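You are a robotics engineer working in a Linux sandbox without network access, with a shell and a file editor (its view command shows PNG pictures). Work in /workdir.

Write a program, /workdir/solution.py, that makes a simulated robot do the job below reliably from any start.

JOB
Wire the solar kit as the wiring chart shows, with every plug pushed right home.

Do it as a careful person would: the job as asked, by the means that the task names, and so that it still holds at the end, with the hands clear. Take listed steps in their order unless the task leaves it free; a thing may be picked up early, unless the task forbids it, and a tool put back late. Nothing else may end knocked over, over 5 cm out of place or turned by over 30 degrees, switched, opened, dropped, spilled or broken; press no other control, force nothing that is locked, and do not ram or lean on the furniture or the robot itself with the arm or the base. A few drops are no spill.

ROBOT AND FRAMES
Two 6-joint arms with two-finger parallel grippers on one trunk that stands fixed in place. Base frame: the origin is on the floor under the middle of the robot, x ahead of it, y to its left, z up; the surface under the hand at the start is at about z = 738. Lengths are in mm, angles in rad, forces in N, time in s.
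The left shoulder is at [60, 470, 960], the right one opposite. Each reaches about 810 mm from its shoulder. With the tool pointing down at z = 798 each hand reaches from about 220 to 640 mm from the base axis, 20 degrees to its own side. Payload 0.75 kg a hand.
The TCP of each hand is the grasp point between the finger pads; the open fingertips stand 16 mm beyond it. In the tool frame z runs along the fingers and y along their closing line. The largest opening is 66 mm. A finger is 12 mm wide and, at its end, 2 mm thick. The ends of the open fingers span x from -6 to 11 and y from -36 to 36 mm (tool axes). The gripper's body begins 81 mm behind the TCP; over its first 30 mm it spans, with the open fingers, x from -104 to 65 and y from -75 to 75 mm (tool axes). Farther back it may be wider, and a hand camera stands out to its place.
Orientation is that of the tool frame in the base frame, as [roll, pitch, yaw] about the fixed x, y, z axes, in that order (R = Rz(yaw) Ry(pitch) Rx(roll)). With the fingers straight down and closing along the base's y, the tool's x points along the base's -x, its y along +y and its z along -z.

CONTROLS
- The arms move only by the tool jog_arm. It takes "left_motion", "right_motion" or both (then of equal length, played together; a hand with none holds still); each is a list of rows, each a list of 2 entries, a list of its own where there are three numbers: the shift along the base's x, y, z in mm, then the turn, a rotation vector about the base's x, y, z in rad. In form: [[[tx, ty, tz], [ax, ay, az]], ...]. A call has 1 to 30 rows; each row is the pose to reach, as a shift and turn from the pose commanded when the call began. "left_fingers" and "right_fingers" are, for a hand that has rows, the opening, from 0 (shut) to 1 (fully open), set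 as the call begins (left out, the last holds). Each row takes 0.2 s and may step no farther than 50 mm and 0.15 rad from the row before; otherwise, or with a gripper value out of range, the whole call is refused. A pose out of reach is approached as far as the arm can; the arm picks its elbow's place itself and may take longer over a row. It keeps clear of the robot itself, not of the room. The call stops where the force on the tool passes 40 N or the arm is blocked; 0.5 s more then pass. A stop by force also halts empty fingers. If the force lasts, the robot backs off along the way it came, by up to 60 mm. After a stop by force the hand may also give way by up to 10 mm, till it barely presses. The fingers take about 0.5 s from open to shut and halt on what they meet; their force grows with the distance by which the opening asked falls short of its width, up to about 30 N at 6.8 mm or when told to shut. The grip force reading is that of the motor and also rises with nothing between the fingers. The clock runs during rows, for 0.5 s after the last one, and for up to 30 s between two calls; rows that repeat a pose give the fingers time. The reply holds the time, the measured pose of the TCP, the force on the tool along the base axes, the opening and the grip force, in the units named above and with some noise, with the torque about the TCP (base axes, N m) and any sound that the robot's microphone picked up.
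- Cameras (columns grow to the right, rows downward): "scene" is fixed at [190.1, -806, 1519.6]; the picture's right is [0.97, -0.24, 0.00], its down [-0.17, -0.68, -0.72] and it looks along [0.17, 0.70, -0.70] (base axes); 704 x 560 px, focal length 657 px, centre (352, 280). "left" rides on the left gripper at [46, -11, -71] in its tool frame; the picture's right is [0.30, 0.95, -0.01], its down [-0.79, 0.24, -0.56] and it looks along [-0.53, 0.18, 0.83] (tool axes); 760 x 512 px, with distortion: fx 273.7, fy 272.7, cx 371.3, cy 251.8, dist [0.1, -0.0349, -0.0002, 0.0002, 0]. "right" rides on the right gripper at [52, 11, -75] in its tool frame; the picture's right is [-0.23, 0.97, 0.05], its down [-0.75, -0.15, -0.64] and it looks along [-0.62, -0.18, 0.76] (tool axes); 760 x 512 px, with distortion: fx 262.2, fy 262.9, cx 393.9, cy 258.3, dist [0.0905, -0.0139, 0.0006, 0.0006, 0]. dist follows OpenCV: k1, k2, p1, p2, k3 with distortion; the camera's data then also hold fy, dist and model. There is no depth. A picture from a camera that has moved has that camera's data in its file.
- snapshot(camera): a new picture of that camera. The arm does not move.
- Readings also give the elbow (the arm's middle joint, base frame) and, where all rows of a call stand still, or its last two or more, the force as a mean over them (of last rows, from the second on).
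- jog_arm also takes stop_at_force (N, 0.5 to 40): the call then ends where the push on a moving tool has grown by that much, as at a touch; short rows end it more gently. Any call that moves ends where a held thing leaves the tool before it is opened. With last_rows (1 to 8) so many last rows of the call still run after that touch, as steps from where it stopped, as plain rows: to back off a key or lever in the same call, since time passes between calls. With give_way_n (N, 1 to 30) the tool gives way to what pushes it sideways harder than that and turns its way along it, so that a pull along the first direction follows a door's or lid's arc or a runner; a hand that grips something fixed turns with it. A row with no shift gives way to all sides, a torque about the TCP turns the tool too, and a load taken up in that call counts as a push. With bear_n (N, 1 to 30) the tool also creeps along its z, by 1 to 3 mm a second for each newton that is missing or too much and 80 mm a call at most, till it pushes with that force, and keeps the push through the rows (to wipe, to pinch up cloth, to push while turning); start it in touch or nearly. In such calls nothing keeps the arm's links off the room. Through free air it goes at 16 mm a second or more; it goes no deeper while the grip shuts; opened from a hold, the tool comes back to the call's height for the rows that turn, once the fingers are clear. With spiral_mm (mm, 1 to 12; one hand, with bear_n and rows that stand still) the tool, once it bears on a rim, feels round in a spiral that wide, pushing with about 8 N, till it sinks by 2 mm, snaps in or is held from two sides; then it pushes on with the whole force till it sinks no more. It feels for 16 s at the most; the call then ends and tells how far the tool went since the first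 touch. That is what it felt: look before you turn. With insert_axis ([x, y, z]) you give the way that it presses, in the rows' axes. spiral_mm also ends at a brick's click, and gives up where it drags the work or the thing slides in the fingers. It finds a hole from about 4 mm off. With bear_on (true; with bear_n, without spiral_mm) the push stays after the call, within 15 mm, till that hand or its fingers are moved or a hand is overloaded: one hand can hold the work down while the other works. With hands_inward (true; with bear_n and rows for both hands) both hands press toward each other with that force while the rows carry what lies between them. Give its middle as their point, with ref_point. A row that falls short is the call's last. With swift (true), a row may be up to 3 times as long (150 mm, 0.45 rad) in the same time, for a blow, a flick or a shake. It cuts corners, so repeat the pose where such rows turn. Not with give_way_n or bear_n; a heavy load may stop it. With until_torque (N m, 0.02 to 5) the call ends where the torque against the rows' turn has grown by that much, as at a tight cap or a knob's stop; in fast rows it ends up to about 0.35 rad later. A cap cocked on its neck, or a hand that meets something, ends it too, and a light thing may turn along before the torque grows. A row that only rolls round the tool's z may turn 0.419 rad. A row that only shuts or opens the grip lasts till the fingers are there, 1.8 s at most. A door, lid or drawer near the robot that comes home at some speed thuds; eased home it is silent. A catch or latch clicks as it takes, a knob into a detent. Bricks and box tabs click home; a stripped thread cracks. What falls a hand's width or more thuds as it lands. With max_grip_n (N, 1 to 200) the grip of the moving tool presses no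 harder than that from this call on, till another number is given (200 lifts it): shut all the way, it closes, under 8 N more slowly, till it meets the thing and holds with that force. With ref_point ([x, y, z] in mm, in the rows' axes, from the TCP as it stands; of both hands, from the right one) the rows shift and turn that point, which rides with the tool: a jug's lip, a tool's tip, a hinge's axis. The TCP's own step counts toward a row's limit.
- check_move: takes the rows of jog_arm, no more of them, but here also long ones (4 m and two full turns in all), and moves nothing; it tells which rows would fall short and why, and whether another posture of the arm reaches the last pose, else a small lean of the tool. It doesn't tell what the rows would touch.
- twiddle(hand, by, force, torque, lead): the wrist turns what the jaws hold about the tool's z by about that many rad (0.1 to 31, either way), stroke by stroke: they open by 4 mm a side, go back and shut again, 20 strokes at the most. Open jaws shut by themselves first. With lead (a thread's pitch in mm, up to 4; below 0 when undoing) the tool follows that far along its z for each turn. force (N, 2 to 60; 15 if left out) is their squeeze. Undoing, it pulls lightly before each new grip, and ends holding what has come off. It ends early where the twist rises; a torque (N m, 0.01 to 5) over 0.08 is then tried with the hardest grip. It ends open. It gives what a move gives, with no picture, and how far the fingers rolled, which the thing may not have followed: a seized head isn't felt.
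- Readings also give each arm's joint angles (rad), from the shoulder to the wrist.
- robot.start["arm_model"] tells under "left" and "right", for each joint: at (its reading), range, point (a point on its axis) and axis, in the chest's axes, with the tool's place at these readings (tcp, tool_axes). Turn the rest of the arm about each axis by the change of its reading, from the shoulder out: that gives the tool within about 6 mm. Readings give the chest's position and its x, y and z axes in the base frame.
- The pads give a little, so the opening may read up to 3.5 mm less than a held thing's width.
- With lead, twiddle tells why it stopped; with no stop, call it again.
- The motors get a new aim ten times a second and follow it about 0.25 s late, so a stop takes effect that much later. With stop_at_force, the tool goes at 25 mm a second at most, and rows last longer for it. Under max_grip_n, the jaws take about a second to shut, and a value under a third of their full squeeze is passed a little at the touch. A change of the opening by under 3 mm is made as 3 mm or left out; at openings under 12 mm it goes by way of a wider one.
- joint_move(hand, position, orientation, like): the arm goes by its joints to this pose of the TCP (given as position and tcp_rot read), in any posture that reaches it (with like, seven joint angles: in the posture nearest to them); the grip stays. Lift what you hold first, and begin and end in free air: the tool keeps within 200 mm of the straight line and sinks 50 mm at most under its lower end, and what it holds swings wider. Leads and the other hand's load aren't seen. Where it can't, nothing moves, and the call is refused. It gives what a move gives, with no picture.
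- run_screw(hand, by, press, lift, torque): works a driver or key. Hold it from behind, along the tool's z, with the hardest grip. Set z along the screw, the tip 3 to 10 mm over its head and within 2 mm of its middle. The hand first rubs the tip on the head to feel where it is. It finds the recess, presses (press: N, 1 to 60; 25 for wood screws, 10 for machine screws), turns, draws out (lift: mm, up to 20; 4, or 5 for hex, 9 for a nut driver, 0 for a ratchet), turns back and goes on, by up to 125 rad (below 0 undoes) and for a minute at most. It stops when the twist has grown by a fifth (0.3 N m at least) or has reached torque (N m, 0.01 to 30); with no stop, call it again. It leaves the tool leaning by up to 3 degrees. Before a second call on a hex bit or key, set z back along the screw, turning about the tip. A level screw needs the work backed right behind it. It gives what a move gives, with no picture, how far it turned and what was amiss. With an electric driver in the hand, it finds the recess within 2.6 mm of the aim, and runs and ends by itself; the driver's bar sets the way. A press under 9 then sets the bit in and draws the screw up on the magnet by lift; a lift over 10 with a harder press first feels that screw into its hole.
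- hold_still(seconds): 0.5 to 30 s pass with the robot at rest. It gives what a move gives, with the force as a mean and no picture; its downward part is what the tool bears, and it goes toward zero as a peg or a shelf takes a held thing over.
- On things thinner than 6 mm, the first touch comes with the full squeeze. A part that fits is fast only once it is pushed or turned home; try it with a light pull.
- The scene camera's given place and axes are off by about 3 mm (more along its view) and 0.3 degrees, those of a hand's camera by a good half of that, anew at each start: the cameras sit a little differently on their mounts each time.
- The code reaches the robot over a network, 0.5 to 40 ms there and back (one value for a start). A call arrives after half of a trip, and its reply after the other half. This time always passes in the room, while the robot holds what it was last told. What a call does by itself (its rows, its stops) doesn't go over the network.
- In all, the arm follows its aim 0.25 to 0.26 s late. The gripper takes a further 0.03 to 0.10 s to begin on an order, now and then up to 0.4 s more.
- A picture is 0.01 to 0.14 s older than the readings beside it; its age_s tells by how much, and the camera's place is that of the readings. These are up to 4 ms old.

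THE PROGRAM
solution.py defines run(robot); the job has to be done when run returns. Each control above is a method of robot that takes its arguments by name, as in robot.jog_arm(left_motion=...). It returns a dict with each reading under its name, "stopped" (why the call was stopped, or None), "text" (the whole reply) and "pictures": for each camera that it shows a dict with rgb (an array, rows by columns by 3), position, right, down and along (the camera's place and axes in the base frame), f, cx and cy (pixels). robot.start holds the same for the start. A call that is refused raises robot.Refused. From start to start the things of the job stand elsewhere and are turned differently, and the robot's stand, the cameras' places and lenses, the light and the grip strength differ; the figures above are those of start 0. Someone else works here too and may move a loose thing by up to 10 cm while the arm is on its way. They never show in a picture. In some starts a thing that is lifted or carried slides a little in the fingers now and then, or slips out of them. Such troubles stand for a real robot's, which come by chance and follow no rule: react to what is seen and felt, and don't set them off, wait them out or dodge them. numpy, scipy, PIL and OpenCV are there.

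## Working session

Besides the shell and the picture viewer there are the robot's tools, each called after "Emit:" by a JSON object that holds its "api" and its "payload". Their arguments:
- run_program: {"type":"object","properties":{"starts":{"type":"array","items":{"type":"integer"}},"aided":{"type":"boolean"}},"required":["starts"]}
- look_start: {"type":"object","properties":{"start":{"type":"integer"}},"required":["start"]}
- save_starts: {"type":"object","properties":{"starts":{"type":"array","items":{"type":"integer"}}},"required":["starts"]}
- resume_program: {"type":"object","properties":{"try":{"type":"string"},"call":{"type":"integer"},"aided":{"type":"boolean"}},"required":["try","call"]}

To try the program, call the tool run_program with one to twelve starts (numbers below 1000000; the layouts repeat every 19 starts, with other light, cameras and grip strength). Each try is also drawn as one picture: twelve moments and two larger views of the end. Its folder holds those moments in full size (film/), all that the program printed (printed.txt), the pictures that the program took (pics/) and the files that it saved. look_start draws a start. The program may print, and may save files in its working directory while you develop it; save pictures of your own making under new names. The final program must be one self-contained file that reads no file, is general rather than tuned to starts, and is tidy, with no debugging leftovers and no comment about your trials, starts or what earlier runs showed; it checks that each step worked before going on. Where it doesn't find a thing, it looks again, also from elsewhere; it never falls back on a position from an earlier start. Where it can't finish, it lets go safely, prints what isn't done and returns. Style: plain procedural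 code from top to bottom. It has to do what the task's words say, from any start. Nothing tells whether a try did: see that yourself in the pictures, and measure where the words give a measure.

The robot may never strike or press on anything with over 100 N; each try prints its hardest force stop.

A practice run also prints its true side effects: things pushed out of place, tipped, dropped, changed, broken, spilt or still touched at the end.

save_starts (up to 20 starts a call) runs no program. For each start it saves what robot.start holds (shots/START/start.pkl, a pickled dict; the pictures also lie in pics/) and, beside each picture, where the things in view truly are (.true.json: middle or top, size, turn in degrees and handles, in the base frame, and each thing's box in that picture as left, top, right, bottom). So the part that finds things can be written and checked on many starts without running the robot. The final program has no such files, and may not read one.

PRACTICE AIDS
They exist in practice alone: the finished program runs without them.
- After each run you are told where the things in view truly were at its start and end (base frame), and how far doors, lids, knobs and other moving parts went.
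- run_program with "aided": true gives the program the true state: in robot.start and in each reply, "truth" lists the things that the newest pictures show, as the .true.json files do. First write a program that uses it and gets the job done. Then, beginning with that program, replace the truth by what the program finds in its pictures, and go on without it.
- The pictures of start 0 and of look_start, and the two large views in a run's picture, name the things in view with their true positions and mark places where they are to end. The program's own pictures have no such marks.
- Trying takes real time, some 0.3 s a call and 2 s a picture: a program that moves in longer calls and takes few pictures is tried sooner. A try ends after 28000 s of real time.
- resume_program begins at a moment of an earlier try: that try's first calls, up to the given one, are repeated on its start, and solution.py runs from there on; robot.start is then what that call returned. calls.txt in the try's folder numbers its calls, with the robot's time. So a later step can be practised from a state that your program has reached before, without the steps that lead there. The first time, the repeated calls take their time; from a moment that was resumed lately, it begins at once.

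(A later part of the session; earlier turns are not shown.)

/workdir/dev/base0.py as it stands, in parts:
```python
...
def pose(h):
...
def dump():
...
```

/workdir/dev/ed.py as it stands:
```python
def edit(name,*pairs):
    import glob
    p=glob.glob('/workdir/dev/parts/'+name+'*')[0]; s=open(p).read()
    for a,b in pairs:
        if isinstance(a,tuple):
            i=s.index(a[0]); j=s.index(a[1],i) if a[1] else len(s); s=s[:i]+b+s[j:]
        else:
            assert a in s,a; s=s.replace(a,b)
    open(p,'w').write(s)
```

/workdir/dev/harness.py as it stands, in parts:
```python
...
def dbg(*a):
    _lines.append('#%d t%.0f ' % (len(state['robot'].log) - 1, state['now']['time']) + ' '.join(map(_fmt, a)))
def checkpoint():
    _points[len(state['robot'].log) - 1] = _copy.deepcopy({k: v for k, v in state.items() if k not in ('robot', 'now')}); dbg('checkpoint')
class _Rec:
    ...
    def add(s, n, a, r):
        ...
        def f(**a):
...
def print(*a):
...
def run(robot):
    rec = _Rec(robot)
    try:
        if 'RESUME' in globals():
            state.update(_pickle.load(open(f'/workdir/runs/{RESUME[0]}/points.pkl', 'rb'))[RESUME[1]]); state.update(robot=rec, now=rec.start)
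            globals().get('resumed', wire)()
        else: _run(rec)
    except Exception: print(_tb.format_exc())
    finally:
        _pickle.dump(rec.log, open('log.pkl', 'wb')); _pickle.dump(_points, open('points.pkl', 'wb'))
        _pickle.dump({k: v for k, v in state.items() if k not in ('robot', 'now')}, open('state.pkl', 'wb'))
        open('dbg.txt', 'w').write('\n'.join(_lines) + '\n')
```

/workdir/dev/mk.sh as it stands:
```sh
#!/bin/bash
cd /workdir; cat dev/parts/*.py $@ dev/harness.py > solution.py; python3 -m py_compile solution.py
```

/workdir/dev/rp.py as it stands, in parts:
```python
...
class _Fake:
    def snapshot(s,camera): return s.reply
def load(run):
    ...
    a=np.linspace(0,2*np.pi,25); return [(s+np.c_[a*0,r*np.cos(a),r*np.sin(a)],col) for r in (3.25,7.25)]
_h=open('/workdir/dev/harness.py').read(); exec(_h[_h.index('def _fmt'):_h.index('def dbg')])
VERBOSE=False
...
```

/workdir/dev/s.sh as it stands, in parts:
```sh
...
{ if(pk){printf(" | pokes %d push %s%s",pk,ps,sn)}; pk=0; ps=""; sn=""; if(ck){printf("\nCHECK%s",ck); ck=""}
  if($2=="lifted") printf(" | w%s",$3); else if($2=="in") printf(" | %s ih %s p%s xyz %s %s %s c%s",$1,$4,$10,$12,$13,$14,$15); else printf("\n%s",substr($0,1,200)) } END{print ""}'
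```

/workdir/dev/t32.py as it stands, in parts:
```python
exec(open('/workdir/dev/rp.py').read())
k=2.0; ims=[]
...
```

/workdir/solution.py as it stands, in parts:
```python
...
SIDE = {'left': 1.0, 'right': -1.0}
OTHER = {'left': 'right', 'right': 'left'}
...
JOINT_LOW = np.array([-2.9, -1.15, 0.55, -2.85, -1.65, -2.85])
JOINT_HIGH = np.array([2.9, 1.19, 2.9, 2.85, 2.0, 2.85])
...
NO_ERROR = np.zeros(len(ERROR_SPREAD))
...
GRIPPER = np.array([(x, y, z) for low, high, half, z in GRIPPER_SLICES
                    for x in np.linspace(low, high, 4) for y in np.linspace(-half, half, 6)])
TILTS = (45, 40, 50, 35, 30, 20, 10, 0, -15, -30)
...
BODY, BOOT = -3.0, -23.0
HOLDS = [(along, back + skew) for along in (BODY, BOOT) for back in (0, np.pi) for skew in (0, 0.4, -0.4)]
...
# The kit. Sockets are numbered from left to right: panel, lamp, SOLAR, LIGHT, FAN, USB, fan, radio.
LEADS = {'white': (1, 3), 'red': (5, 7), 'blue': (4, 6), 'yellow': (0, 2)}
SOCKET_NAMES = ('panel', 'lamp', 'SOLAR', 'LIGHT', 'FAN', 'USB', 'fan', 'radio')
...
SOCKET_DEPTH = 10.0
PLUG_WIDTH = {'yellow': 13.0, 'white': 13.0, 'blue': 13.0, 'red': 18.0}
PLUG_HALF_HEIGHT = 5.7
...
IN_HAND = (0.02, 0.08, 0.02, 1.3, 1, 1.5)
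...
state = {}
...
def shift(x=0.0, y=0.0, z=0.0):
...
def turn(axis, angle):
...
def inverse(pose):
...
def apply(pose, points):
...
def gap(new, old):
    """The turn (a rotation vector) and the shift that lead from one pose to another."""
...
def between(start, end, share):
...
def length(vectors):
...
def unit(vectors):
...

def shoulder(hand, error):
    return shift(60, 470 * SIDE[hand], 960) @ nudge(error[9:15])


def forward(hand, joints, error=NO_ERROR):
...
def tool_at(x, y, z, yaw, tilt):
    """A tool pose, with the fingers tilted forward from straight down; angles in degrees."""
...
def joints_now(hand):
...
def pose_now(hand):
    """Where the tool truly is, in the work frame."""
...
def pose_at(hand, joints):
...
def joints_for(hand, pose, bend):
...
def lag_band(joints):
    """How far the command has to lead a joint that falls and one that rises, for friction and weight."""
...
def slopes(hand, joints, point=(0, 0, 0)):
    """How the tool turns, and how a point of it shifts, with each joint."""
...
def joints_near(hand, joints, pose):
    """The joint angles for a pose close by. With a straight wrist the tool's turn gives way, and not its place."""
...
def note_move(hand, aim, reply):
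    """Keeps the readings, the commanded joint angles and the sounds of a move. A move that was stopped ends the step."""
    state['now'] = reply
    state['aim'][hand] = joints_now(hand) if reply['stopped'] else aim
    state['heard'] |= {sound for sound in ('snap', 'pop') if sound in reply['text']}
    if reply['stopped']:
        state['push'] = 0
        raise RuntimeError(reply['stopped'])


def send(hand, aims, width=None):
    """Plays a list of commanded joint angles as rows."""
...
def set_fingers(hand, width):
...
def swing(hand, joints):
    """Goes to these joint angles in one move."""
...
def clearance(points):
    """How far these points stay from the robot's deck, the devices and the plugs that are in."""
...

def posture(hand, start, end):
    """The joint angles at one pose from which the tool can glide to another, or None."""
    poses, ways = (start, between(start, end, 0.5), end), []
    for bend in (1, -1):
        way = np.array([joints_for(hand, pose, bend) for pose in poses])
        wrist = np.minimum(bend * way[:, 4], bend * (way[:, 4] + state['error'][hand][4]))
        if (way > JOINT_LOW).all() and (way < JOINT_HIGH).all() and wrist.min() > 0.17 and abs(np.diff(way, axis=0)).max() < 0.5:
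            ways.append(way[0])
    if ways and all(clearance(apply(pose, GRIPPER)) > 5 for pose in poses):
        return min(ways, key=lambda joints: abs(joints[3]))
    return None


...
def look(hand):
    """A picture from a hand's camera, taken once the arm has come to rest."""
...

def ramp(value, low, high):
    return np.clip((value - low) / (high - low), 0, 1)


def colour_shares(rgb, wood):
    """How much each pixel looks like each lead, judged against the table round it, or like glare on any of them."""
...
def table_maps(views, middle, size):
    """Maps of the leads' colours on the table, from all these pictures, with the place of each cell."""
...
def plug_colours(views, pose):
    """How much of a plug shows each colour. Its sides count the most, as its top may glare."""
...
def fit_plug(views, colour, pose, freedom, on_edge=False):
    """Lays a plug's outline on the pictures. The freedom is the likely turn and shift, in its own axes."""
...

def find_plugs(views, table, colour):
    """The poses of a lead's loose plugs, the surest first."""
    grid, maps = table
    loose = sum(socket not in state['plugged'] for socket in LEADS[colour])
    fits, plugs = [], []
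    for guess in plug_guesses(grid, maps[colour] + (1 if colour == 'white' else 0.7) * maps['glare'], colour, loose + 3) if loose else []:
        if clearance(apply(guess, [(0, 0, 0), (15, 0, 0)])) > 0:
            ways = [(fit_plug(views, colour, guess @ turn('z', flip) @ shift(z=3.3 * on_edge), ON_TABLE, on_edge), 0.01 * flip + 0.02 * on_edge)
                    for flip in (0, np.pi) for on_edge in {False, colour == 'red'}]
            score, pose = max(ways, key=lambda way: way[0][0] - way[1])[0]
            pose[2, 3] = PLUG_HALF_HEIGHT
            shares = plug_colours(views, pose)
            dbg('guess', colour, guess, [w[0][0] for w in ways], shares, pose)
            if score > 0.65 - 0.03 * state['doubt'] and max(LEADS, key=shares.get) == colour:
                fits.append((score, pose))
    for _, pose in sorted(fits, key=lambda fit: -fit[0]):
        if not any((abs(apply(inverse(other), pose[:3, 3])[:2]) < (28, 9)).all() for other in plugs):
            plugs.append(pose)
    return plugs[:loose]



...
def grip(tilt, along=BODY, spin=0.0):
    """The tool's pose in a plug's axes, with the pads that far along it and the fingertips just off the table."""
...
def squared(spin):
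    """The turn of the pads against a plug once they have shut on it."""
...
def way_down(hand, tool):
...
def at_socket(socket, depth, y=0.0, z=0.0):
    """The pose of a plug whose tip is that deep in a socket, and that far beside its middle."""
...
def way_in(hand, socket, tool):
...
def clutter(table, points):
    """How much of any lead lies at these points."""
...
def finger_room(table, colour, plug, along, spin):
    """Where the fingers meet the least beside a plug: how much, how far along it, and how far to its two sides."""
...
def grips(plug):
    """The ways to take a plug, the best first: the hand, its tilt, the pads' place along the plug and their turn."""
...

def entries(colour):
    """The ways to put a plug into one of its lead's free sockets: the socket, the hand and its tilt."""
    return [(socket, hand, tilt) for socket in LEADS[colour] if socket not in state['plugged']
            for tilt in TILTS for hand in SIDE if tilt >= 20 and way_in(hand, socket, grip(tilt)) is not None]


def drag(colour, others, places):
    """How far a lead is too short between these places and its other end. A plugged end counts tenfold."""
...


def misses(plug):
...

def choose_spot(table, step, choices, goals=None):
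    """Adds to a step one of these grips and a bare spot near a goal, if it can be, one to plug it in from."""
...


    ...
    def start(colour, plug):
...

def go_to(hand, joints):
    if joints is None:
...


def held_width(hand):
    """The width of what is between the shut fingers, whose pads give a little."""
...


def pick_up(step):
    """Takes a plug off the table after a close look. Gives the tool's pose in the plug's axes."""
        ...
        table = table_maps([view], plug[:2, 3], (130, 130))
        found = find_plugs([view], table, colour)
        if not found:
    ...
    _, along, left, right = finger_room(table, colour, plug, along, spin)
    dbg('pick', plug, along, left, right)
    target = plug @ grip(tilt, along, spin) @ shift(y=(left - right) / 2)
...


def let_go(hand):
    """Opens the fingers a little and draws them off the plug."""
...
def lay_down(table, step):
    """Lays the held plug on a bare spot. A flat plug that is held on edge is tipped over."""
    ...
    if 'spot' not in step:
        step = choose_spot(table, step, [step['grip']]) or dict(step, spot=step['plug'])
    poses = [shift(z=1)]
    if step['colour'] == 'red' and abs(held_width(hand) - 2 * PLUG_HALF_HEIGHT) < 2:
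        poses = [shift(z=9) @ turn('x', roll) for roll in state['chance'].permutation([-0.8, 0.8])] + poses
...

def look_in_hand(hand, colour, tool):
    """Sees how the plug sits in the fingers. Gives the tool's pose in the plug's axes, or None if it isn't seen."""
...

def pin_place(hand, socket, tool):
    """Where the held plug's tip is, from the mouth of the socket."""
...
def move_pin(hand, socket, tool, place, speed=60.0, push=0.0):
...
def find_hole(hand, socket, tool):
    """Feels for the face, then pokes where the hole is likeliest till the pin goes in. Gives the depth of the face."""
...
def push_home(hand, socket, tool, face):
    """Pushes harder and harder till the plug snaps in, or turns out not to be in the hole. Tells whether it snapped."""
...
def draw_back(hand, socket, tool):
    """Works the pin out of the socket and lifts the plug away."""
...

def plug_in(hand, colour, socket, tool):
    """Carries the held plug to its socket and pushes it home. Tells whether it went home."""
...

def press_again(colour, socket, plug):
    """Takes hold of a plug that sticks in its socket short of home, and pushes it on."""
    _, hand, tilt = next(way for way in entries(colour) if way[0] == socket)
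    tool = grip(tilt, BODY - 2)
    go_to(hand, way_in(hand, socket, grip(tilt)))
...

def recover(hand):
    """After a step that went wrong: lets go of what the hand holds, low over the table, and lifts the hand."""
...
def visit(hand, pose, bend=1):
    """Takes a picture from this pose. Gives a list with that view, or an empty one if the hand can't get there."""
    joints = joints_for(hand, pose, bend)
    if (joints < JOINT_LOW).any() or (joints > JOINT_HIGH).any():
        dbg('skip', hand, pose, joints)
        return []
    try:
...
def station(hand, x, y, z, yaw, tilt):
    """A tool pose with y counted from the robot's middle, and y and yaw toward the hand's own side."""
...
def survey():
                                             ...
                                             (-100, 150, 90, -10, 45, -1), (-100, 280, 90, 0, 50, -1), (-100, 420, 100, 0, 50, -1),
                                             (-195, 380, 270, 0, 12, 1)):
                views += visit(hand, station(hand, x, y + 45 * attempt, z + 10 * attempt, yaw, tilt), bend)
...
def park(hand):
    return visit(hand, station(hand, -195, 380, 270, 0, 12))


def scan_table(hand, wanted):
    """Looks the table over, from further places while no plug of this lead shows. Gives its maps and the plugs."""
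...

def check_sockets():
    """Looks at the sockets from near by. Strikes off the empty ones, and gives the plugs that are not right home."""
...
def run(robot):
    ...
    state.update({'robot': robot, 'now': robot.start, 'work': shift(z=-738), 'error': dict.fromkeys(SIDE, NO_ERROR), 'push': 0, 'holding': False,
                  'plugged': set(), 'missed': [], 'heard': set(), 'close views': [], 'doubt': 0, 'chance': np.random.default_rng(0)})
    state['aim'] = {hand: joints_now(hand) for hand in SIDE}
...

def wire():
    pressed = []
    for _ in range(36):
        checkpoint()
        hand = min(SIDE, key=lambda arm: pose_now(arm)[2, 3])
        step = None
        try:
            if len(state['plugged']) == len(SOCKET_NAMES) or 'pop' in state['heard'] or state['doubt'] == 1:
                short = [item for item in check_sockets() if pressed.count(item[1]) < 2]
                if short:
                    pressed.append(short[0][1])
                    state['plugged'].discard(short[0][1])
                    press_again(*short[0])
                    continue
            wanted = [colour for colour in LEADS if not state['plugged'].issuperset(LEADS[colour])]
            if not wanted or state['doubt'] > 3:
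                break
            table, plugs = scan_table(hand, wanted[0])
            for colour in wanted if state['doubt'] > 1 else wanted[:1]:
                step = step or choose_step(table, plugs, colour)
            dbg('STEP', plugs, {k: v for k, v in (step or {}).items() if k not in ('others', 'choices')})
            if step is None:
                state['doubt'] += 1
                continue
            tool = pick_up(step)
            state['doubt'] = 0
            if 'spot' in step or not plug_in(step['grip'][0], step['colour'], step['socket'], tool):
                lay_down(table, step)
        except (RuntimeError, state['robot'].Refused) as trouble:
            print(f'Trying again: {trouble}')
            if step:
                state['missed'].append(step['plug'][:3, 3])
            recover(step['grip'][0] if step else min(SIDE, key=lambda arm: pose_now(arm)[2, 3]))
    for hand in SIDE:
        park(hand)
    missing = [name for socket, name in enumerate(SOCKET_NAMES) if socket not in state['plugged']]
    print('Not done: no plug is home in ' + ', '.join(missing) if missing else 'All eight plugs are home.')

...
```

View /workdir/v/a.jpg

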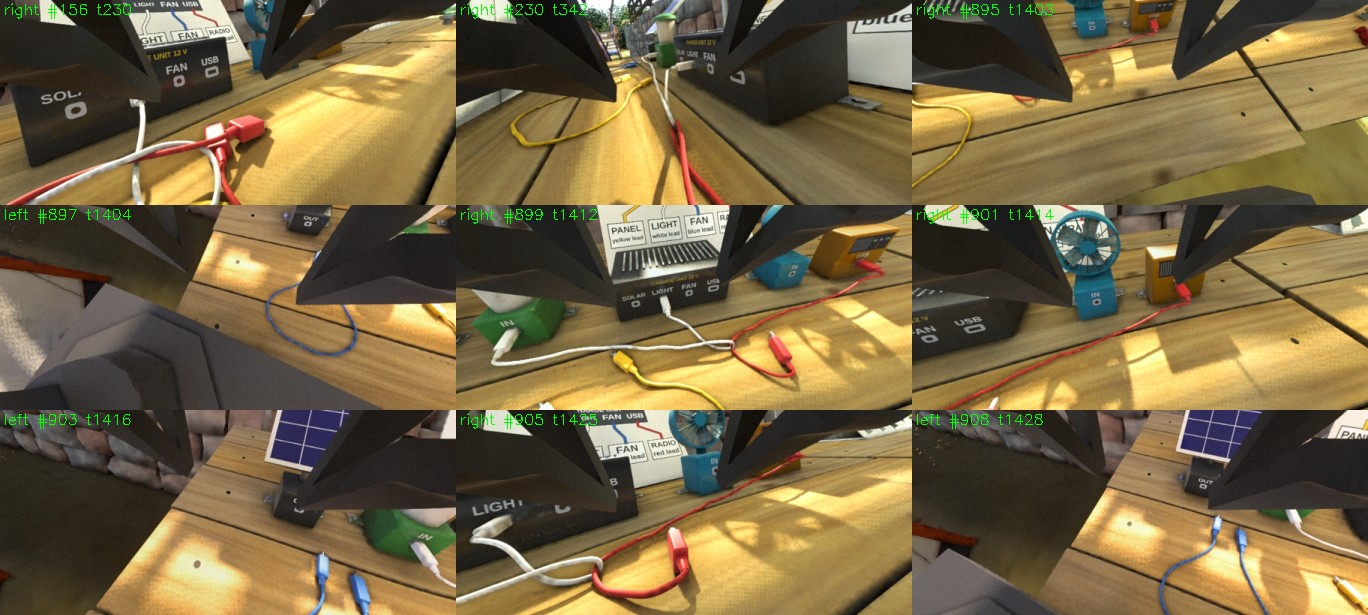

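```bash
cd /workdir && cat > /tmp/e.py <<'E'
exec(open('/workdir/dev/ed.py').read())
edit('10',
("LEADS = {'white': (1, 3), 'red': (5, 7), 'blue': (4, 6), 'yellow': (0, 2)}","LEADS = {'yellow': (0, 2), 'white': (1, 3), 'red': (7, 5), 'blue': (6, 4)}"),
)
edit('15',
("""    state['aim'][hand] = joints_now(hand) if reply['stopped'] else aim
""","""    short = 'out of reach' in reply['text'] and abs(aim - joints_now(hand)).max() > 0.08
    state['aim'][hand] = joints_now(hand) if reply['stopped'] or short else aim
"""),
(("def posture(hand, start, end):",None),'''def within_reach(joints):
    return (joints > JOINT_LOW).all() and (joints < JOINT_HIGH).all()


def posture(hand, start, end):
    """The joint angles at one pose from which the tool can glide to another, or None."""
    poses, ways = (start, between(start, end, 0.5), end), []
    for bend in (1, -1):
        way = np.array([joints_for(hand, pose, bend) for pose in poses])
        wrist = np.minimum(bend * way[:, 4], bend * (way[:, 4] + state['error'][hand][4]))
        if within_reach(way) and wrist.min() > 0.17 and abs(np.diff(way, axis=0)).max() < 0.5:
            ways.append(way[0])
    if ways and all(clearance(apply(pose, GRIPPER)) > 5 for pose in poses):
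        return min(ways, key=lambda joints: abs(joints[3]))
    return None


def follow(hand, way):
    """Runs through a list of joint angles as fast as the rows allow."""
    poses = [forward(hand, joints) for joints in way]
    steps = np.array([gap(new, old) for old, new in zip(poses, poses[1:])])
    effort = np.cumsum(np.r_[0, np.max([length(steps[:, 3:]) / 42, length(steps[:, :3]) / 0.13, abs(np.diff(way[:, 3])) / 0.16], 0)])
    rows = np.arange(1, int(effort[-1]) + 4)
    pace = np.minimum(np.minimum(rows, rows[::-1]), 3)
    way = np.array([np.interp(np.cumsum(pace) * effort[-1] / pace.sum(), effort, joint) for joint in way.T]).T
    for first in range(0, len(way), 30):
        send(hand, [joints + np.mean(lag_band(joints), 0) for joints in way[first:first + 30]])
        if abs(joints_now(hand) - way[:first + 30][-1]).max() > 0.3:
            break
    if abs(joints_now(hand) + np.mean(lag_band(joints_now(hand)), 0) - state['aim'][hand])[:3].max() > 0.045:
        raise RuntimeError('the hand is held back')


def free_way(hand, start, goal):
    """A list of joint angles that keeps clear of things, and whether it is straight. A plug goes in an arc over the leads."""
    def room(joints):
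        points = apply(pose_at(hand, joints), GRIPPER)
        return np.array([clearance(points), points[:, 2].min()])

    ends = np.array([room(start), room(goal)])
    needed = np.minimum(ends.min(0) - (2, 10), (30, 90))
    height = min(220, 50 + 0.6 * length(gap(pose_at(hand, goal), pose_at(hand, start))[3:5]))
    lift = state['holding'] * max(0, height - ends[:, 1].mean())
    arc = np.linalg.pinv(slopes(hand, (start + goal) / 2)[3:]) @ (0, 0, lift)
    angles = np.linspace(0, np.pi, 40)[:, None]
    for spread in np.linspace(0, 0.8, 300):
        way = start + (goal - start) * (1 - np.cos(angles)) / 2 + (arc + spread * state['chance'].normal(size=6)) * np.sin(angles)
        # The forearm can only be made to roll while the wrist is bent.
        share = np.cumsum(np.sin(angles[:, 0]) * (1e-3 + ramp(abs(way[:, 4]), 0.12, 0.4)))
        change = start[3] + (goal[3] - start[3]) * share / share[-1] - way[:, 3]
        way = np.clip(way + np.outer(change, (0, 0, 0, 1, 0, -1)), JOINT_LOW - 0.03, JOINT_HIGH + 0.03)
        if all((room(joints) >= needed).all() for joints in np.roll(way, 20, 0)):
            return way, not spread and not state['holding']
    raise RuntimeError('no free way')


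def travel(hand, goal):
    """Goes to these joint angles through free air."""
    if goal is None:
        raise RuntimeError('out of reach')
    for slack in (0.03, 0.12, 0.12):
        if abs(goal - joints_now(hand)).max() < slack:
            return
        way, straight = free_way(hand, joints_now(hand), goal)
        if slack > 0.1: dbg('AGAIN', (goal - joints_now(hand)) * 57)
        try:
            if straight:
                return swing(hand, goal)
        except state['robot'].Refused:
            pass
        follow(hand, way)
    if abs(goal - joints_now(hand)).max() > 0.12:
        raise RuntimeError('the arm did not get there')

'''))
edit('30',
("def ramp(value, low, high):\n    return np.clip((value - low) / (high - low), 0, 1)\n\n\n",""),
("def find_plugs(views, table, colour):","def find_plugs(views, table, colour, least):"),
("""    \"\"\"The poses of a lead's loose plugs, the surest first.\"\"\"""","""    \"\"\"The poses of a lead's loose plugs that have at least this score, the surest first.\"\"\""""),
("if score > 0.65 - 0.03 * state['doubt'] and max(LEADS, key=shares.get) == colour:","if score > least and shares[colour] > 0.75 * least:"),
)
edit('10',("def shoulder(","def ramp(value, low, high):\n    return np.clip((value - low) / (high - low), 0, 1)\n\n\ndef shoulder("))
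edit('40',
(("def entries(colour):","def drag"),'''def next_socket(colour):
    return next((socket for socket in LEADS[colour] if socket not in state['plugged']), None)


def entries(socket):
    """The hands and tilts that can put a plug into this socket, the best first."""
    ways = [(hand, tilt) for tilt in TILTS for hand in SIDE if tilt >= 20 and way_in(hand, socket, grip(tilt)) is not None]
    return sorted(ways, key=lambda way: abs(way[1] - 44) - SIDE[way[0]] * state['sockets'][socket, 1] / 50)


'''),
(("def choose_spot",None),'''def bare_spots(table, step, goal):
    """Poses for a plug on the table: first those that are bare, near the goal, point ahead and don't drag the lead."""
    places = np.array([(x, y, yaw) for x in range(-240, -90, 20) for y in range(-440, 441, 20) for yaw in (0, -0.4, 0.4, -1, 1, -1.6, 1.6)])
    spots = np.array([shift(x, y, PLUG_HALF_HEIGHT) @ turn('z', yaw) for x, y, yaw in places])
    patch = np.mgrid[-36:41:4, -28:29:4, 0:1].reshape(3, -1).T
    taken = clutter(table, patch @ spots[:, :3, :3].transpose(0, 2, 1) + spots[:, None, :3, 3]).mean(1)
    costs = (30 * taken + abs(places[:, :2] - goal) @ (0.005, 0.01) + abs(places[:, 2])
             + drag(step['colour'], step['others'], places) / 200 + 0.1 * state['chance'].random(len(spots)))
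    return spots[np.argsort(costs)[:600]]


def choose_spot(table, step, choices, goal):
    """Adds to a step one of these grips and a bare spot near the goal, if it can be, one to plug it in from."""
    takers = entries(next_socket(step['colour']))[:6]
    choices = list({(hand, tilt, squared(spin)): (hand, tilt, along, spin) for hand, tilt, along, spin in choices[::-1]}.values())[::-1]
    spots = bare_spots(table, step, goal)
    for fussy in (True, False):
        for spot in spots:
            if not fussy or any(way_down(hand, spot @ grip(tilt)) is not None for hand, tilt in takers):
                for hand, tilt, along, spin in choices:
                    if way_down(hand, spot @ grip(tilt, along, squared(spin))) is not None:
                        return dict(step, grip=(hand, tilt, along, spin), spot=spot)
    return None


def choose_step(table, plugs, colour):
    """The best next step with a lead: a plug and a grip, and a spot on the way if that grip can't plug it in."""
    socket, steps = next_socket(colour), []
    mouth = state['sockets'][socket]
    ways = entries(socket)
    rest = table[0], {name: shares for name, shares in table[1].items() if name not in (colour, 'glare')}
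    for plug in plugs:
        step, choices = {'colour': colour, 'plug': plug, 'others': [other for other in plugs if other is not plug]}, grips(plug)
        # Carrying one end over the other twists the lead, and that would stand a flat plug on edge.
        crossed = sum(abs(other[1, 3] - mouth[1]) < abs(plug[1, 3] - mouth[1]) for other in step['others'])
        covered = clutter(rest, apply(plug, np.mgrid[-20:31:2, -16:17:2, 0:1].reshape(3, -1).T)).mean()
        cost = 1.5 * misses(plug) + (2 if colour == 'red' else 0.4) * crossed + 8 * covered
        room = {spin: 0.5 * finger_room(table, colour, plug, along, spin)[0] + abs(spin) for along, spin in HOLDS[:3]}
        for rank, (hand, tilt) in enumerate(ways):
            steps += [(cost + room[spin] + 0.02 * rank, dict(step, grip=(hand, tilt, BODY, spin))) for spin in room if (hand, tilt, BODY, spin) in choices]
        steps.append((cost + room[0] + 1.5, dict(step, choices=choices)))
    for _, step in sorted(steps, key=lambda item: item[0]):
        if 'choices' in step:
            step = choose_spot(table, step, step.pop('choices'), (-150, 0.5 * (mouth[1] + step['plug'][1, 3])))
        if step:
            return step
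    return None

'''))
edit('50',
(("def go_to","def held_width"),""),
("go_to(","travel("),
(("        found = find_plugs([view], table, colour)","    dbg('pick'"),'''        found = find_plugs([view], table, colour, 0.6)
        if not found and state['doubt'] < 2:
            raise RuntimeError('the plug is not there')
        before, plug = plug, min(found, key=lambda pose: length(pose[:3, 3] - plug[:3, 3]), default=plug)
        if length(gap(plug, before)[3:]) < 20 and abs(gap(plug, before)[2]) < 0.25:
            break
    _, along, left, right = finger_room(table, colour, plug, along, spin) if found else (0, along, 21, 21)
'''),
("""        step = choose_spot(table, step, [step['grip']]) or dict(step, spot=step['plug'])""","""        step = choose_spot(table, step, [step['grip']], (-150, step['plug'][1, 3])) or dict(step, spot=step['plug'])"""),
("""    if step['colour'] == 'red' and abs(held_width(hand) - 2 * PLUG_HALF_HEIGHT) < 2:""","""    if step['colour'] == 'red' and held_on_edge(hand):"""),
("def pick_up(step):",'''def held_on_edge(hand):
    return abs(held_width(hand) - 2 * PLUG_HALF_HEIGHT) < 1


def pick_up(step):'''),
(("def look_in_hand","def pin_place"),'''def aloft(hand, x, y, z):
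    """The joint angles that let a lead hang from the hand at this height, as nearly over this place as the arm reaches."""
    root = apply(state['work'], shoulder(hand, NO_ERROR)[:3, 3])
    yaw = np.arctan2(y - root[1], x - root[0])
    ways = [joints_for(hand, shift(x, y, z) @ turn('z', yaw) @ tool_at(out, 0, 0, 0, tilt), 1)
            for out in range(50, -300, -25) for tilt in (55, 70, 85)]
    return next(filter(within_reach, ways), None)


def draw_clear(table, step):
    """Lifts a lead by its held plug till it hangs free of the others, and lowers its other end in front of the charge unit."""
    hand = step['grip'][0]
    device, unit_socket = state['sockets'][LEADS[step['colour']], 1]
    x, y = np.mean([plug[:2, 3] for plug in [step['plug']] + step['others']], 0)
    travel(hand, aloft(hand, min(x, -150), y, 300))
    travel(hand, aloft(hand, min(x, -150), y, 540))
    x, y = bare_spots(table, dict(step, others=[]), (-170, 0.85 * unit_socket + 0.15 * device))[0, :2, 3]
    dbg('land', x, y)
    travel(hand, aloft(hand, x + 35, y, 520))
    time.sleep(1)
    if SNAP: state['robot'].snapshot(camera='scene')
    travel(hand, aloft(hand, x - 70, 0.8 * y + 0.2 * device, 340))
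    if SNAP: state['robot'].snapshot(camera='scene')


def seat_in_hand(views, colour, tool):
    """Sees how the plug sits in the fingers. Gives the tool's pose in the plug's axes, or None if it isn't seen."""
    views = [dict(view, pose=views[0]['pose'], tool=views[0]['tool']) for view in views]
    guess, on_edge = views[0]['tool'] @ inverse(tool), held_on_edge(views[0]['hand'])
    fits = [(fit_plug(views, colour, guess @ turn('y', pitch), IN_HAND, on_edge), 0.15 * abs(pitch)) for pitch in (0, -0.2, 0.2, -0.4, 0.4)]
    score, plug = max(fits, key=lambda fit: fit[0][0] - fit[1])[0]
    shares = plug_colours(views, plug)
    dbg('in hand', [f[0][0] for f in fits], gap(inverse(guess) @ plug, np.eye(4)) * [57, 57, 57, 1, 1, 1], shares[colour])
    keep('seat', colour, tool, inverse(plug) @ views[0]['tool'])
    return inverse(plug) @ views[0]['tool'] if score > 0.4 and shares[colour] > 0.2 else None


'''),
(("def plug_in(","def press_again"),'''def can_reach(hand, tool):
    """Tells whether the hand can glide to this pose near by."""
    return within_reach(joints_near(hand, joints_now(hand), tool)) and clearance(apply(tool, GRIPPER)) > 0


def plug_in(table, step, hold):
    """Carries the held plug to its socket and pushes it home. Tells whether it went home."""
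    hand, colour = step['grip'][0], step['colour']
    socket = next_socket(colour)
    if abs(held_width(hand) - PLUG_WIDTH[colour]) > 2:
        return False
    if colour in state['tangled'] and not state['plugged'] & set(LEADS[colour]):
        draw_clear(table, step)
        state['tangled'].discard(colour)
    joints = way_in(hand, socket, grip(step['grip'][1]))
    # The fan and the radio have their leads' colours, so the plug shows better beside them.
    aside = np.linalg.pinv(slopes(hand, joints)[3:]) @ (0, 110 * (SOCKET_NAMES[socket] in ('fan', 'radio')), 0)
    for _ in range(2):
        travel(hand, np.clip(joints + aside, JOINT_LOW, JOINT_HIGH))
        views = [look(hand)]
        travel(hand, joints)
        move_pin(hand, socket, hold, (-18, 0, 8))
        tool = seat_in_hand(views + [look(hand)], colour, hold)
        if tool is None or length(gap(tool, hold)[:3]) > 0.33 or not can_reach(hand, at_socket(socket, SOCKET_DEPTH) @ tool):
            move_pin(hand, socket, hold, (-30, 0, 25))
            return False
        state['heard'].discard('snap')
        face = find_hole(hand, socket, tool)
        keep('hole', socket, face, pose_now(hand))
        if face is not None and push_home(hand, socket, tool, face):
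            keep('home', socket, pose_now(hand))
            state['plugged'].add(socket)
            let_go(hand)
            return True
        draw_back(hand, socket, tool)
    return False


'''),
("    _, hand, tilt = next(way for way in entries(colour) if way[0] == socket)\n","    hand, tilt = entries(socket)[0]\n"),
(("def recover(hand):",None),'''def recover(table, step):
    """After a step that went wrong: lays down what the hand holds, or else lets go of it, and lifts the hand."""
    hand = step['grip'][0] if step else min(SIDE, key=lambda arm: pose_now(arm)[2, 3])
    for attempt in range(4):
        try:
            if state['holding'] and held_width(hand) > 2.5 and attempt < 2:
                lay_down(table, dict(step, spot=step['plug']) if attempt else {key: step[key] for key in step if key != 'spot'})
            elif pose_now(hand)[2, 3] < 60:
                let_go(hand)
            else:
                set_fingers(hand, 66)
            break
        except (RuntimeError, state['robot'].Refused):
            pass
    state['holding'] = False

'''))
edit('60',
("    if (joints < JOINT_LOW).any() or (joints > JOINT_HIGH).any():\n        dbg('skip', hand, pose, joints)\n","    if not within_reach(joints):\n        dbg('skip', hand, pose, joints)\n"),
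(("def scan_table(hand, wanted):","def check_sockets"),'''def scan_table(hand, colour):
    """Looks the table over, from further places while no plug of this lead shows. Gives its maps and the plugs."""
    views = state['close views'][-3:]
    for number, (x, z, tilt) in enumerate(((-215, 270, 3), (-160, 240, 18), (-235, 250, -10), (-190, 200, 5))):
        for arm, y in ((hand, 60), (hand, 380), (OTHER[hand], 380)):
            views += visit(arm, station(arm, x, y + 15 * state['doubt'] * state['chance'].random(), z, 0, tilt))
        table = table_maps(views, (-155, 0), (350, 1140))
        plugs = find_plugs(views, table, colour, 0.65 - 0.08 * state['doubt'])
        if plugs and number >= min(state['doubt'], 1):
            break
    return table, plugs


'''),
("station(hand, -195, 380, 270, 0, 12))","station(hand, -215, 380, 270, 0, 3))"),
("(-195, 380, 270, 0, 12, 1)","(-215, 380, 270, 0, 3, 1)"),
("'doubt': 0, ","'doubt': 0, 'tangled': set(LEADS) - {'red'},\n                  "),
(("def wire():",None),'''def wire():
    pressed, hand = [], 'left'
    for _ in range(24):
        checkpoint()
        table = step = None
        try:
            if len(state['plugged']) == len(SOCKET_NAMES) or 'pop' in state['heard'] or state['doubt'] == 2:
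                short = [item for item in check_sockets() if pressed.count(item[1]) < 2]
                if short:
                    pressed.append(short[0][1])
                    state['plugged'].discard(short[0][1])
                    press_again(*short[0])
                    continue
            colour = next((colour for colour in LEADS if next_socket(colour) is not None), None)
            if colour is None or state['doubt'] > 5:
                break
            table, plugs = scan_table(hand, colour)
            step = choose_step(table, plugs, colour)
            dbg('STEP', {'': plugs}, {k: v for k, v in (step or {}).items() if k not in ('others', 'choices')})
            if step is None:
                raise RuntimeError(f'no {colour} plug to take')
            hand, hold = step['grip'][0], pick_up(step)
            state['doubt'] = 0
            if 'spot' in step or not plug_in(table, step, hold):
                lay_down(table, step)
        except (RuntimeError, state['robot'].Refused) as trouble:
            print(f'Trying again: {trouble}')
            state['doubt'] += 1
            if step:
                state['missed'].append(step['plug'][:3, 3])
            recover(table, step)
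    for hand in SIDE:
        park(hand)
    missing = [name for socket, name in enumerate(SOCKET_NAMES) if socket not in state['plugged']]
    print('Not done: no plug is home in ' + ', '.join(missing) if missing else 'All eight plugs are home.')

'''))
s=open('/workdir/dev/harness.py').read()
if 'def keep' not in s:
    s=s.replace("def checkpoint():","SNAP = True; _kept = []\ndef keep(*a):\n    _kept.append((len(state['robot'].log) - 1,) + a)\ndef checkpoint():").replace("        open('dbg.txt'","        _pickle.dump(_kept, open('kept.pkl', 'wb'))\n        open('dbg.txt'")
    open('/workdir/dev/harness.py','w').write(s)
open('/workdir/dev/rp.py','a').write("def keep(*a): pass\n")
E
python3 /tmp/e.py && dev/mk.sh && python3 -m pyflakes solution.py 2>&1 | head
```

```text
python3.13: No module named pyflakes
```

Emit:
{"api": "run_program", "payload": {"starts": [0,4,9]}}

```text
start 0: the program ran to its end; ended at 691 s after 516 calls; force stops 0; side effects: none; picture: runs/022_start0/film.png
truly, at the start (base frame, mm): yellow lead middle [305.0, -41.0, 740.0]; yellow plug middle [366.0, 77.0, 744.0], turned -40.0 degrees; yellow plug middle [409.0, 4.0, 744.0], turned -39.0 degrees; white lead middle [351.0, -279.0, 741.0]; white plug middle [476.0, -261.0, 744.0], turned -105.0 degrees; white plug middle [451.0, -357.0, 744.0], turned -105.0 degrees; blue lead middle [276.0, 271.0, 740.0]; blue plug middle [394.0, 278.0, 744.0], turned -96.0 degrees; blue plug middle [385.0, 234.0, 744.0], turned -87.0 degrees; red lead middle [297.0, -223.0, 742.0]; red plug middle [391.0, -168.0, 744.0], turned -73.0 degrees; red plug middle [414.0, -198.0, 744.0], turned -61.0 degrees
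truly, at the end (base frame, mm): yellow lead middle [360.0, 140.0, 764.0]; yellow plug middle [466.0, -13.0, 778.0], turned 93.0 degrees; yellow plug middle [436.0, 321.0, 777.0], turned -88.0 degrees; white lead middle [352.0, 20.0, 759.0]; white plug middle [471.0, -63.0, 779.0], turned 95.0 degrees; blue lead middle [373.0, -231.0, 753.0]; blue plug middle [475.0, -113.0, 779.0], turned -86.0 degrees; blue plug middle [494.0, -337.0, 778.0], turned -85.0 degrees; red lead middle [404.0, -326.0, 760.0]; red plug middle [509.0, -496.0, 778.0], turned -86.0 degrees; red plug middle [479.0, -163.0, 778.0], turned 96.0 degrees
Trying again: the plug is not there
Trying again: no yellow plug to take
Trying again: the plug is not there
Trying again: out of reach
Trying again: the plug is not there
All eight plugs are home.

start 4: the program ran to its end; ended at 490 s after 357 calls; force stops 1, the hardest at 51 N; side effects: none; picture: runs/022_start4/film.png
truly, at the start (base frame, mm): yellow lead middle [308.0, 4.0, 741.0]; yellow plug middle [364.0, 59.0, 743.0], turned -98.0 degrees; yellow plug middle [448.0, 17.0, 743.0], turned -57.0 degrees; white lead middle [314.0, -376.0, 740.0]; white plug middle [382.0, -330.0, 743.0], turned -109.0 degrees; white plug middle [468.0, -403.0, 743.0], turned -106.0 degrees; blue lead middle [305.0, 228.0, 740.0]; blue plug middle [428.0, 266.0, 743.0], turned -86.0 degrees; blue plug middle [402.0, 192.0, 743.0], turned -92.0 degrees; red lead middle [363.0, -68.0, 740.0]; red plug middle [484.0, -88.0, 743.0], turned -160.0 degrees; red plug middle [418.0, -202.0, 743.0], turned -148.0 degrees
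truly, at the end (base frame, mm): yellow lead middle [408.0, 197.0, 754.0]; yellow plug middle [491.0, 371.0, 777.0], turned -88.0 degrees; yellow plug middle [513.0, 37.0, 778.0], turned -89.0 degrees; white lead middle [439.0, 30.0, 793.0]; white plug middle [500.0, 211.0, 778.0], turned -86.0 degrees; white plug middle [516.0, -15.0, 778.0], turned -83.0 degrees; blue lead middle [430.0, -183.0, 756.0]; blue plug middle [534.0, -288.0, 778.0], turned 94.0 degrees; blue plug middle [519.0, -64.0, 779.0], turned -86.0 degrees; red lead middle [441.0, -293.0, 751.0]; red plug middle [522.0, -114.0, 777.0], turned -85.0 degrees; red plug middle [544.0, -447.0, 777.0], turned -88.0 degrees
All eight plugs are home.

start 9: the program ran to its end; ended at 486 s after 350 calls; force stops 0; side effects: none; picture: runs/022_start9/film.png
truly, at the start (base frame, mm): yellow lead middle [295.0, 14.0, 742.0]; yellow plug middle [356.0, 138.0, 745.0], turned -37.0 degrees; yellow plug middle [418.0, 40.0, 745.0], turned -73.0 degrees; white lead middle [411.0, -322.0, 741.0]; white plug middle [502.0, -300.0, 745.0], turned -88.0 degrees; white plug middle [542.0, -366.0, 745.0], turned -100.0 degrees; blue lead middle [298.0, 322.0, 741.0]; blue plug middle [384.0, 389.0, 745.0], turned -105.0 degrees; blue plug middle [399.0, 349.0, 745.0], turned -39.0 degrees; red lead middle [301.0, -29.0, 741.0]; red plug middle [427.0, -36.0, 745.0], turned -116.0 degrees; red plug middle [383.0, -126.0, 745.0], turned -116.0 degrees
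truly, at the end (base frame, mm): yellow lead middle [365.0, 244.0, 752.0]; yellow plug middle [430.0, 424.0, 779.0], turned -81.0 degrees; yellow plug middle [480.0, 94.0, 779.0], turned -82.0 degrees; white lead middle [364.0, 128.0, 754.0]; white plug middle [453.0, 266.0, 779.0], turned -80.0 degrees; white plug middle [488.0, 44.0, 779.0], turned -81.0 degrees; blue lead middle [401.0, -136.0, 754.0]; blue plug middle [496.0, -6.0, 780.0], turned -81.0 degrees; blue plug middle [529.0, -228.0, 779.0], turned -81.0 degrees; red lead middle [438.0, -233.0, 753.0]; red plug middle [503.0, -55.0, 779.0], turned -81.0 degrees; red plug middle [553.0, -385.0, 779.0], turned -85.0 degrees
All eight plugs are home.
```

```bash
cd /workdir; sed -i 's/ | pokes/ | pk/; s/else if(\$2=="in")/else if($2=="land") printf(" | land %d %d",$3,$4); else if($2=="in")/' dev/s.sh; for r in 0 4 9; do dev/s.sh 022_start$r | cut -c1-260; done
```

```text
#65 STEP yellow plug:(-106 175 42°) grip:[left 45 B 0]
#67 PRINT Trying again: the plug is not there
#79 STEP yellow plug:(-72 97 47°) grip:[left 35 B -0.40] | w13.10 | land -180 100 | #95 ih [0.82 p1.1 xyz 0.8 0.3 -0.1] c0.98 | pk 3 push 17 [8.7 SNAP
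#135 STEP 
#135 PRINT Trying again: no yellow plug to take
#148 STEP yellow plug:(-226 206 155°) grip:[left 45 B 0]
#151 PRINT Trying again: the plug is not there
CHECK 0:0.88[-2.5 2:0.23[2.8E 1:0.30[1.1E 3:0.33[3.9E 7:0.36[1.9E 5:0.29[3.5E 6:0.30[-3.6E 4:0.23[3.3E
#184 STEP yellow plug:(-172 191 -13°) grip:[right 20 B 0.40]
#186 PRINT Trying again: out of reach
#199 STEP yellow plug:(-121 169 -30°) grip:[left 45 B 0] | w13.10 | #209 ih [0.75 p2.5 xyz -0.1 0.3 0.1] c0.72 | pk 2 push 17 [8.9 SNAP
#228 STEP white plug:(-62 -266 -20°) grip:[right 45 B 0] spot:(-160 0 -57°) | w13.10
#244 STEP white plug:(-153 3 -57°) grip:[left 45 B 0] | w12.00 | land -160 80 | #260 ih [0.64 p-1.1 xyz -1.8 0.5 0.9] c0.82 | pk 2 push 20 [10.1 SNAP
#279 STEP white plug:(-144 125 6°) grip:[right 35 B 0] | w13.10 | #289 ih [0.67 p-15.3 xyz -2.3 -1.0 2.6] c1.00 | pk 2 push 17 [9.3 SNAP
#308 STEP red plug:(-101 -72 7°) grip:[right 45 B 0] | w18.00 | #319 ih [0.72 p0.8 xyz 0.0 -0.1 0.7] c0.90 | pk 2 push 17 [9.6 SNAP
#337 STEP red plug:(-42 -424 -38°) grip:[right 50 B 0.40]
#339 PRINT Trying again: the plug is not there
#352 STEP red plug:(-77 -107 56°) grip:[right 45 B 0] | w18.00 | #362 ih [0.82 p0.7 xyz -0.6 0.5 0.5] c0.82 | pk 7 push 13 [8.6 SNAP
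#401 STEP blue plug:(-74 329 -1°) grip:[left 45 B 0] spot:(-120 60 0°) | w13.10
#418 STEP blue plug:(-118 58 -11°) grip:[right 45 B 0] | w13.10 | land -180 -60 | #435 ih [0.61 p1.7 xyz -0.1 -0.4 0.2] c0.93 | pk 2 push 13 [8.7 SNAP
#452 STEP blue plug:(-159 -53 43°) grip:[right 45 B 0] | w13.10 | #462 ih [0.80 p-0.7 xyz 0.8 -0.2 -0.1] c0.89 | pk 10 push 20 [9.8 SNAP
CHECK 0:0.88[-2.5 2:0.90[-0.9 1:0.83[0.4 3:0.85[0.0 7:0.83[-0.6 5:0.87[-0.7 6:0.66[-1.3 4:0.85[1.1
#516 PRINT All eight plugs are home.

#65 STEP yellow plug:(-163 107 -12°) grip:[left 45 B 0] | w13.10 | land -160 160 | #81 ih [0.66 p0.2 xyz 0.3 -0.1 -0.4] c0.97 | pk 2 push 13 [9.5 SNAP
#98 STEP yellow plug:(-71 164 -55°) grip:[left 45 B 0.40] | w13.10 | #108 ih [0.73 p-1.6 xyz 0.3 -0.1 0.1] c0.99 | pk 2 push 20 [9.5 SNAP
#127 STEP white plug:(-169 -283 -21°) grip:[right 45 B 0] spot:(-160 -20 0°) | w13.10
#143 STEP white plug:(-158 -20 6°) grip:[left 45 B -0.40] | w13.10 | land -180 100 | #159 ih [0.56 p-2.2 xyz 0.2 -0.0 -0.5] c0.99 | pk 2 push 13 [8.3 SNAP
#177 STEP white plug:(-200 132 -39°) grip:[left 45 B -0.40] | w13.10 | #187 ih [0.57 p0.1 xyz 1.2 -0.1 -0.2] c1.00 | pk 2 push 17 [9.5 SNAP
#205 STEP red plug:(-126 -156 -64°) grip:[right 45 B 0] | w18.00 | #216 ih [0.62 p-5.7 xyz 1.0 -0.1 -0.1] c1.00 | pk 3 push 17 [9.1 SNAP
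#237 STEP red plug:(-58 -70 37°) grip:[right 50 B 0] | w18.00 | #247 ih [0.70 p0.2 xyz 0.9 0.0 0.3] c1.00 | pk 2 push 17 [9.3 SNAP
#265 STEP blue plug:(-92 311 2°) grip:[left 45 B 0] spot:(-160 -20 0°) | w13.10
#272 TEXT [left hand out of reach, approached as far as the arm can: row 8 (row 8: the arm can't take that pose from this posture; short by 11.0 mm and 0.035 rad)]
#272 AGAIN [19.6 48.5 -65.3 -108.7 67.2 112.0]
#282 STEP blue plug:(-169 -30 -12°) grip:[right 45 B 0] | w13.10 | land -180 -80 | #299 ih [0.63 p0.8 xyz 0.8 -0.1 0.1] c0.98 | pk 2 push 17 [9.4 SNAP
#317 STEP blue plug:(-162 165 94°) grip:[right 45 B 0] | w13.10 | #327 ih [0.68 p6.8 xyz 0.1 -1.0 -0.8] c1.00 | pk 2 push 17 [8.9 SNAP
#342 TEXT [stopped (right hand): the force on the tool passed its limit at 51 N (the readings are from after the stop); the commanded pose is now the measured one]
#343 REFUSED joint_move it found no way there; nothing moved
CHECK 0:0.84[-2.3 2:0.77[-0.1 1:0.66[-0.7 3:0.80[0.9 7:0.73[-1.1 5:0.81[-0.3 6:0.80[-0.4 4:0.83[1.5
#357 PRINT All eight plugs are home.

#65 STEP yellow plug:(-132 137 44°) grip:[left 45 B 0] | w13.10 | land -200 140 | #81 ih [0.74 p-0.3 xyz 0.6 0.0 0.7] c1.00 | pk 2 push 13 [9.4 SNAP
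#98 STEP yellow plug:(-96 122 -58°) grip:[left 45 B 0] | w13.10 | #108 ih [0.70 p-1.2 xyz 0.5 0.8 -0.3] c0.99 | pk 2 push 13 [9.0 SNAP
#126 STEP white plug:(-52 -317 -5°) grip:[right 45 B 0] spot:(-160 -60 0°) | w13.10
#142 STEP white plug:(-163 -64 9°) grip:[left 45 B -0.40] | w13.10 | land -100 60 | #158 ih [0.54 p-0.7 xyz -0.5 0.8 0.0] c1.00 | pk 2 push 17 [8.4 SNAP
#177 STEP white plug:(-106 149 -6°) grip:[left 45 B 0] | w13.10 | #187 ih [0.54 p-0.6 xyz -0.1 0.1 0.3] c1.00 | pk 2 push 13 [10.0 SNAP
#204 STEP red plug:(-145 -127 -35°) grip:[right 45 B 0] | w18.00 | #215 ih [0.64 p0.7 xyz 0.1 -0.4 0.8] c1.00 | pk 2 push 13 [8.6 SNAP
#232 STEP red plug:(-89 -65 74°) grip:[right 45 B 0] | w18.00 | #242 ih [0.66 p-0.1 xyz -0.2 -0.3 1.0] c1.00 | pk 2 push 17 [9.7 SNAP
#260 STEP blue plug:(-58 341 44°) grip:[left 10 -23.00 0.40] spot:(-160 -20 0°) | w6.80
#276 STEP blue plug:(-159 -29 -32°) grip:[right 45 B 0] | w13.10 | land -160 -80 | #293 ih [0.57 p8.6 xyz 0.5 -0.3 2.1] c0.99 | pk 2 push 13 [8.6 SNAP
#311 STEP blue plug:(-171 -116 8°) grip:[right 45 B 0] | w13.10 | #321 ih [0.67 p0.2 xyz -0.6 -0.2 0.8] c0.99 | pk 2 push 17 [9.8 SNAP
CHECK 0:0.94[-0.3 2:0.91[-0.4 1:0.82[-0.5 3:0.81[0.1 7:0.73[-1.2 5:0.83[0.9 6:0.65[0.1 4:0.86[1.6
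#350 PRINT All eight plugs are home.
```

```bash
cd /workdir && cat > dev/c.py <<'E'
# c.py run a b : calls a..b
exec(open('/workdir/dev/rp.py').read())
d=f'/workdir/runs/{sys.argv[1]}'; log=pickle.load(open(d+'/log.pkl','rb')); state.update(pickle.load(open(d+'/state.pkl','rb')))
for i in range(int(sys.argv[2]),int(sys.argv[3])+1):
    n,a,r=log[i]
    if n=='snapshot': continue
    if isinstance(r,str): print(i,n,r); continue
    h=a.get('hand') or ('left' if 'left_motion' in a else 'right'); state['now']=r; P=pose_now(h)
    print(i,n[:5],h,len(a.get(h+'_motion',[])),'xyz',P[:3,3].round(),'z-axis',P[:3,2].round(2),'q',joints_now(h),'F',(state['work'][:3,:3]@r[h+'_force']).round(),'w',r[h+'_width'],'goal '+str(np.delete(a['like'],2)) if 'like' in a and r['stopped'] else '')
E
python3 dev/c.py 022_start4 338 346; python3 - <<'E'
import glob,cv2,numpy as np
ims=[]
for r in (0,4):
    ps=[p for p in sorted(glob.glob(f'/workdir/runs/022_start{r}/pics/*scene.png')) if '/000_' not in p]
    ims+= [cv2.resize(cv2.imread(p)[40:520,100:600],None,fx=.7,fy=.7,interpolation=cv2.INTER_AREA) for p in ps]
cv2.imwrite('/workdir/v/a.jpg',np.vstack([np.hstack(ims[i:i+4]) for i in (0,4,8)]))
E
```

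```text
338 jog_a right 5 xyz [-22. -25.  52.] z-axis [ 0.79  0.01 -0.62] q [ 0.93  0.86  1.44 -1.36  0.64  1.89] F [ 8.  7. -6.] w 11.9 
339 jog_a right 2 xyz [-22. -25.  52.] z-axis [ 0.79  0.01 -0.62] q [ 0.93  0.86  1.44 -1.35  0.64  1.89] F [ 1.  0. -0.] w 25.8 
340 jog_a right 4 xyz [-54. -25. 103.] z-axis [ 0.79  0.01 -0.62] q [ 0.98  0.69  1.56 -1.28  0.69  1.85] F [ 1.  2. -2.] w 25.8 
341 jog_a right 2 xyz [-54. -26. 102.] z-axis [ 0.79  0.01 -0.62] q [ 0.98  0.69  1.56 -1.29  0.69  1.85] F [ 1.  3. -1.] w 65.8 
342 joint right 0 xyz [-120.  -64.  160.] z-axis [ 0.6  -0.06 -0.8 ] q [ 1.    0.42  1.69 -0.77  0.83  1.23] F [ 5. 15. -5.] w 66.1 goal [ 0.33 -0.24  1.99 -0.01  1.32  0.26]
343 joint_move it found no way there; nothing moved
344 jog_a left 12 xyz [-100.   96.  143.] z-axis [ 0.46 -0.   -0.89] q [ 1.02  0.64  1.31 -0.55  1.    1.21] F [-1.  3.  1.] w 65.8 
346 joint left 0 xyz [-100.  327.  138.] z-axis [ 0.46  0.   -0.89] q [ 0.67  0.13  2.16 -0.66  0.55  1.1 ] F [ 2. -2. -0.] w 65.8 
```

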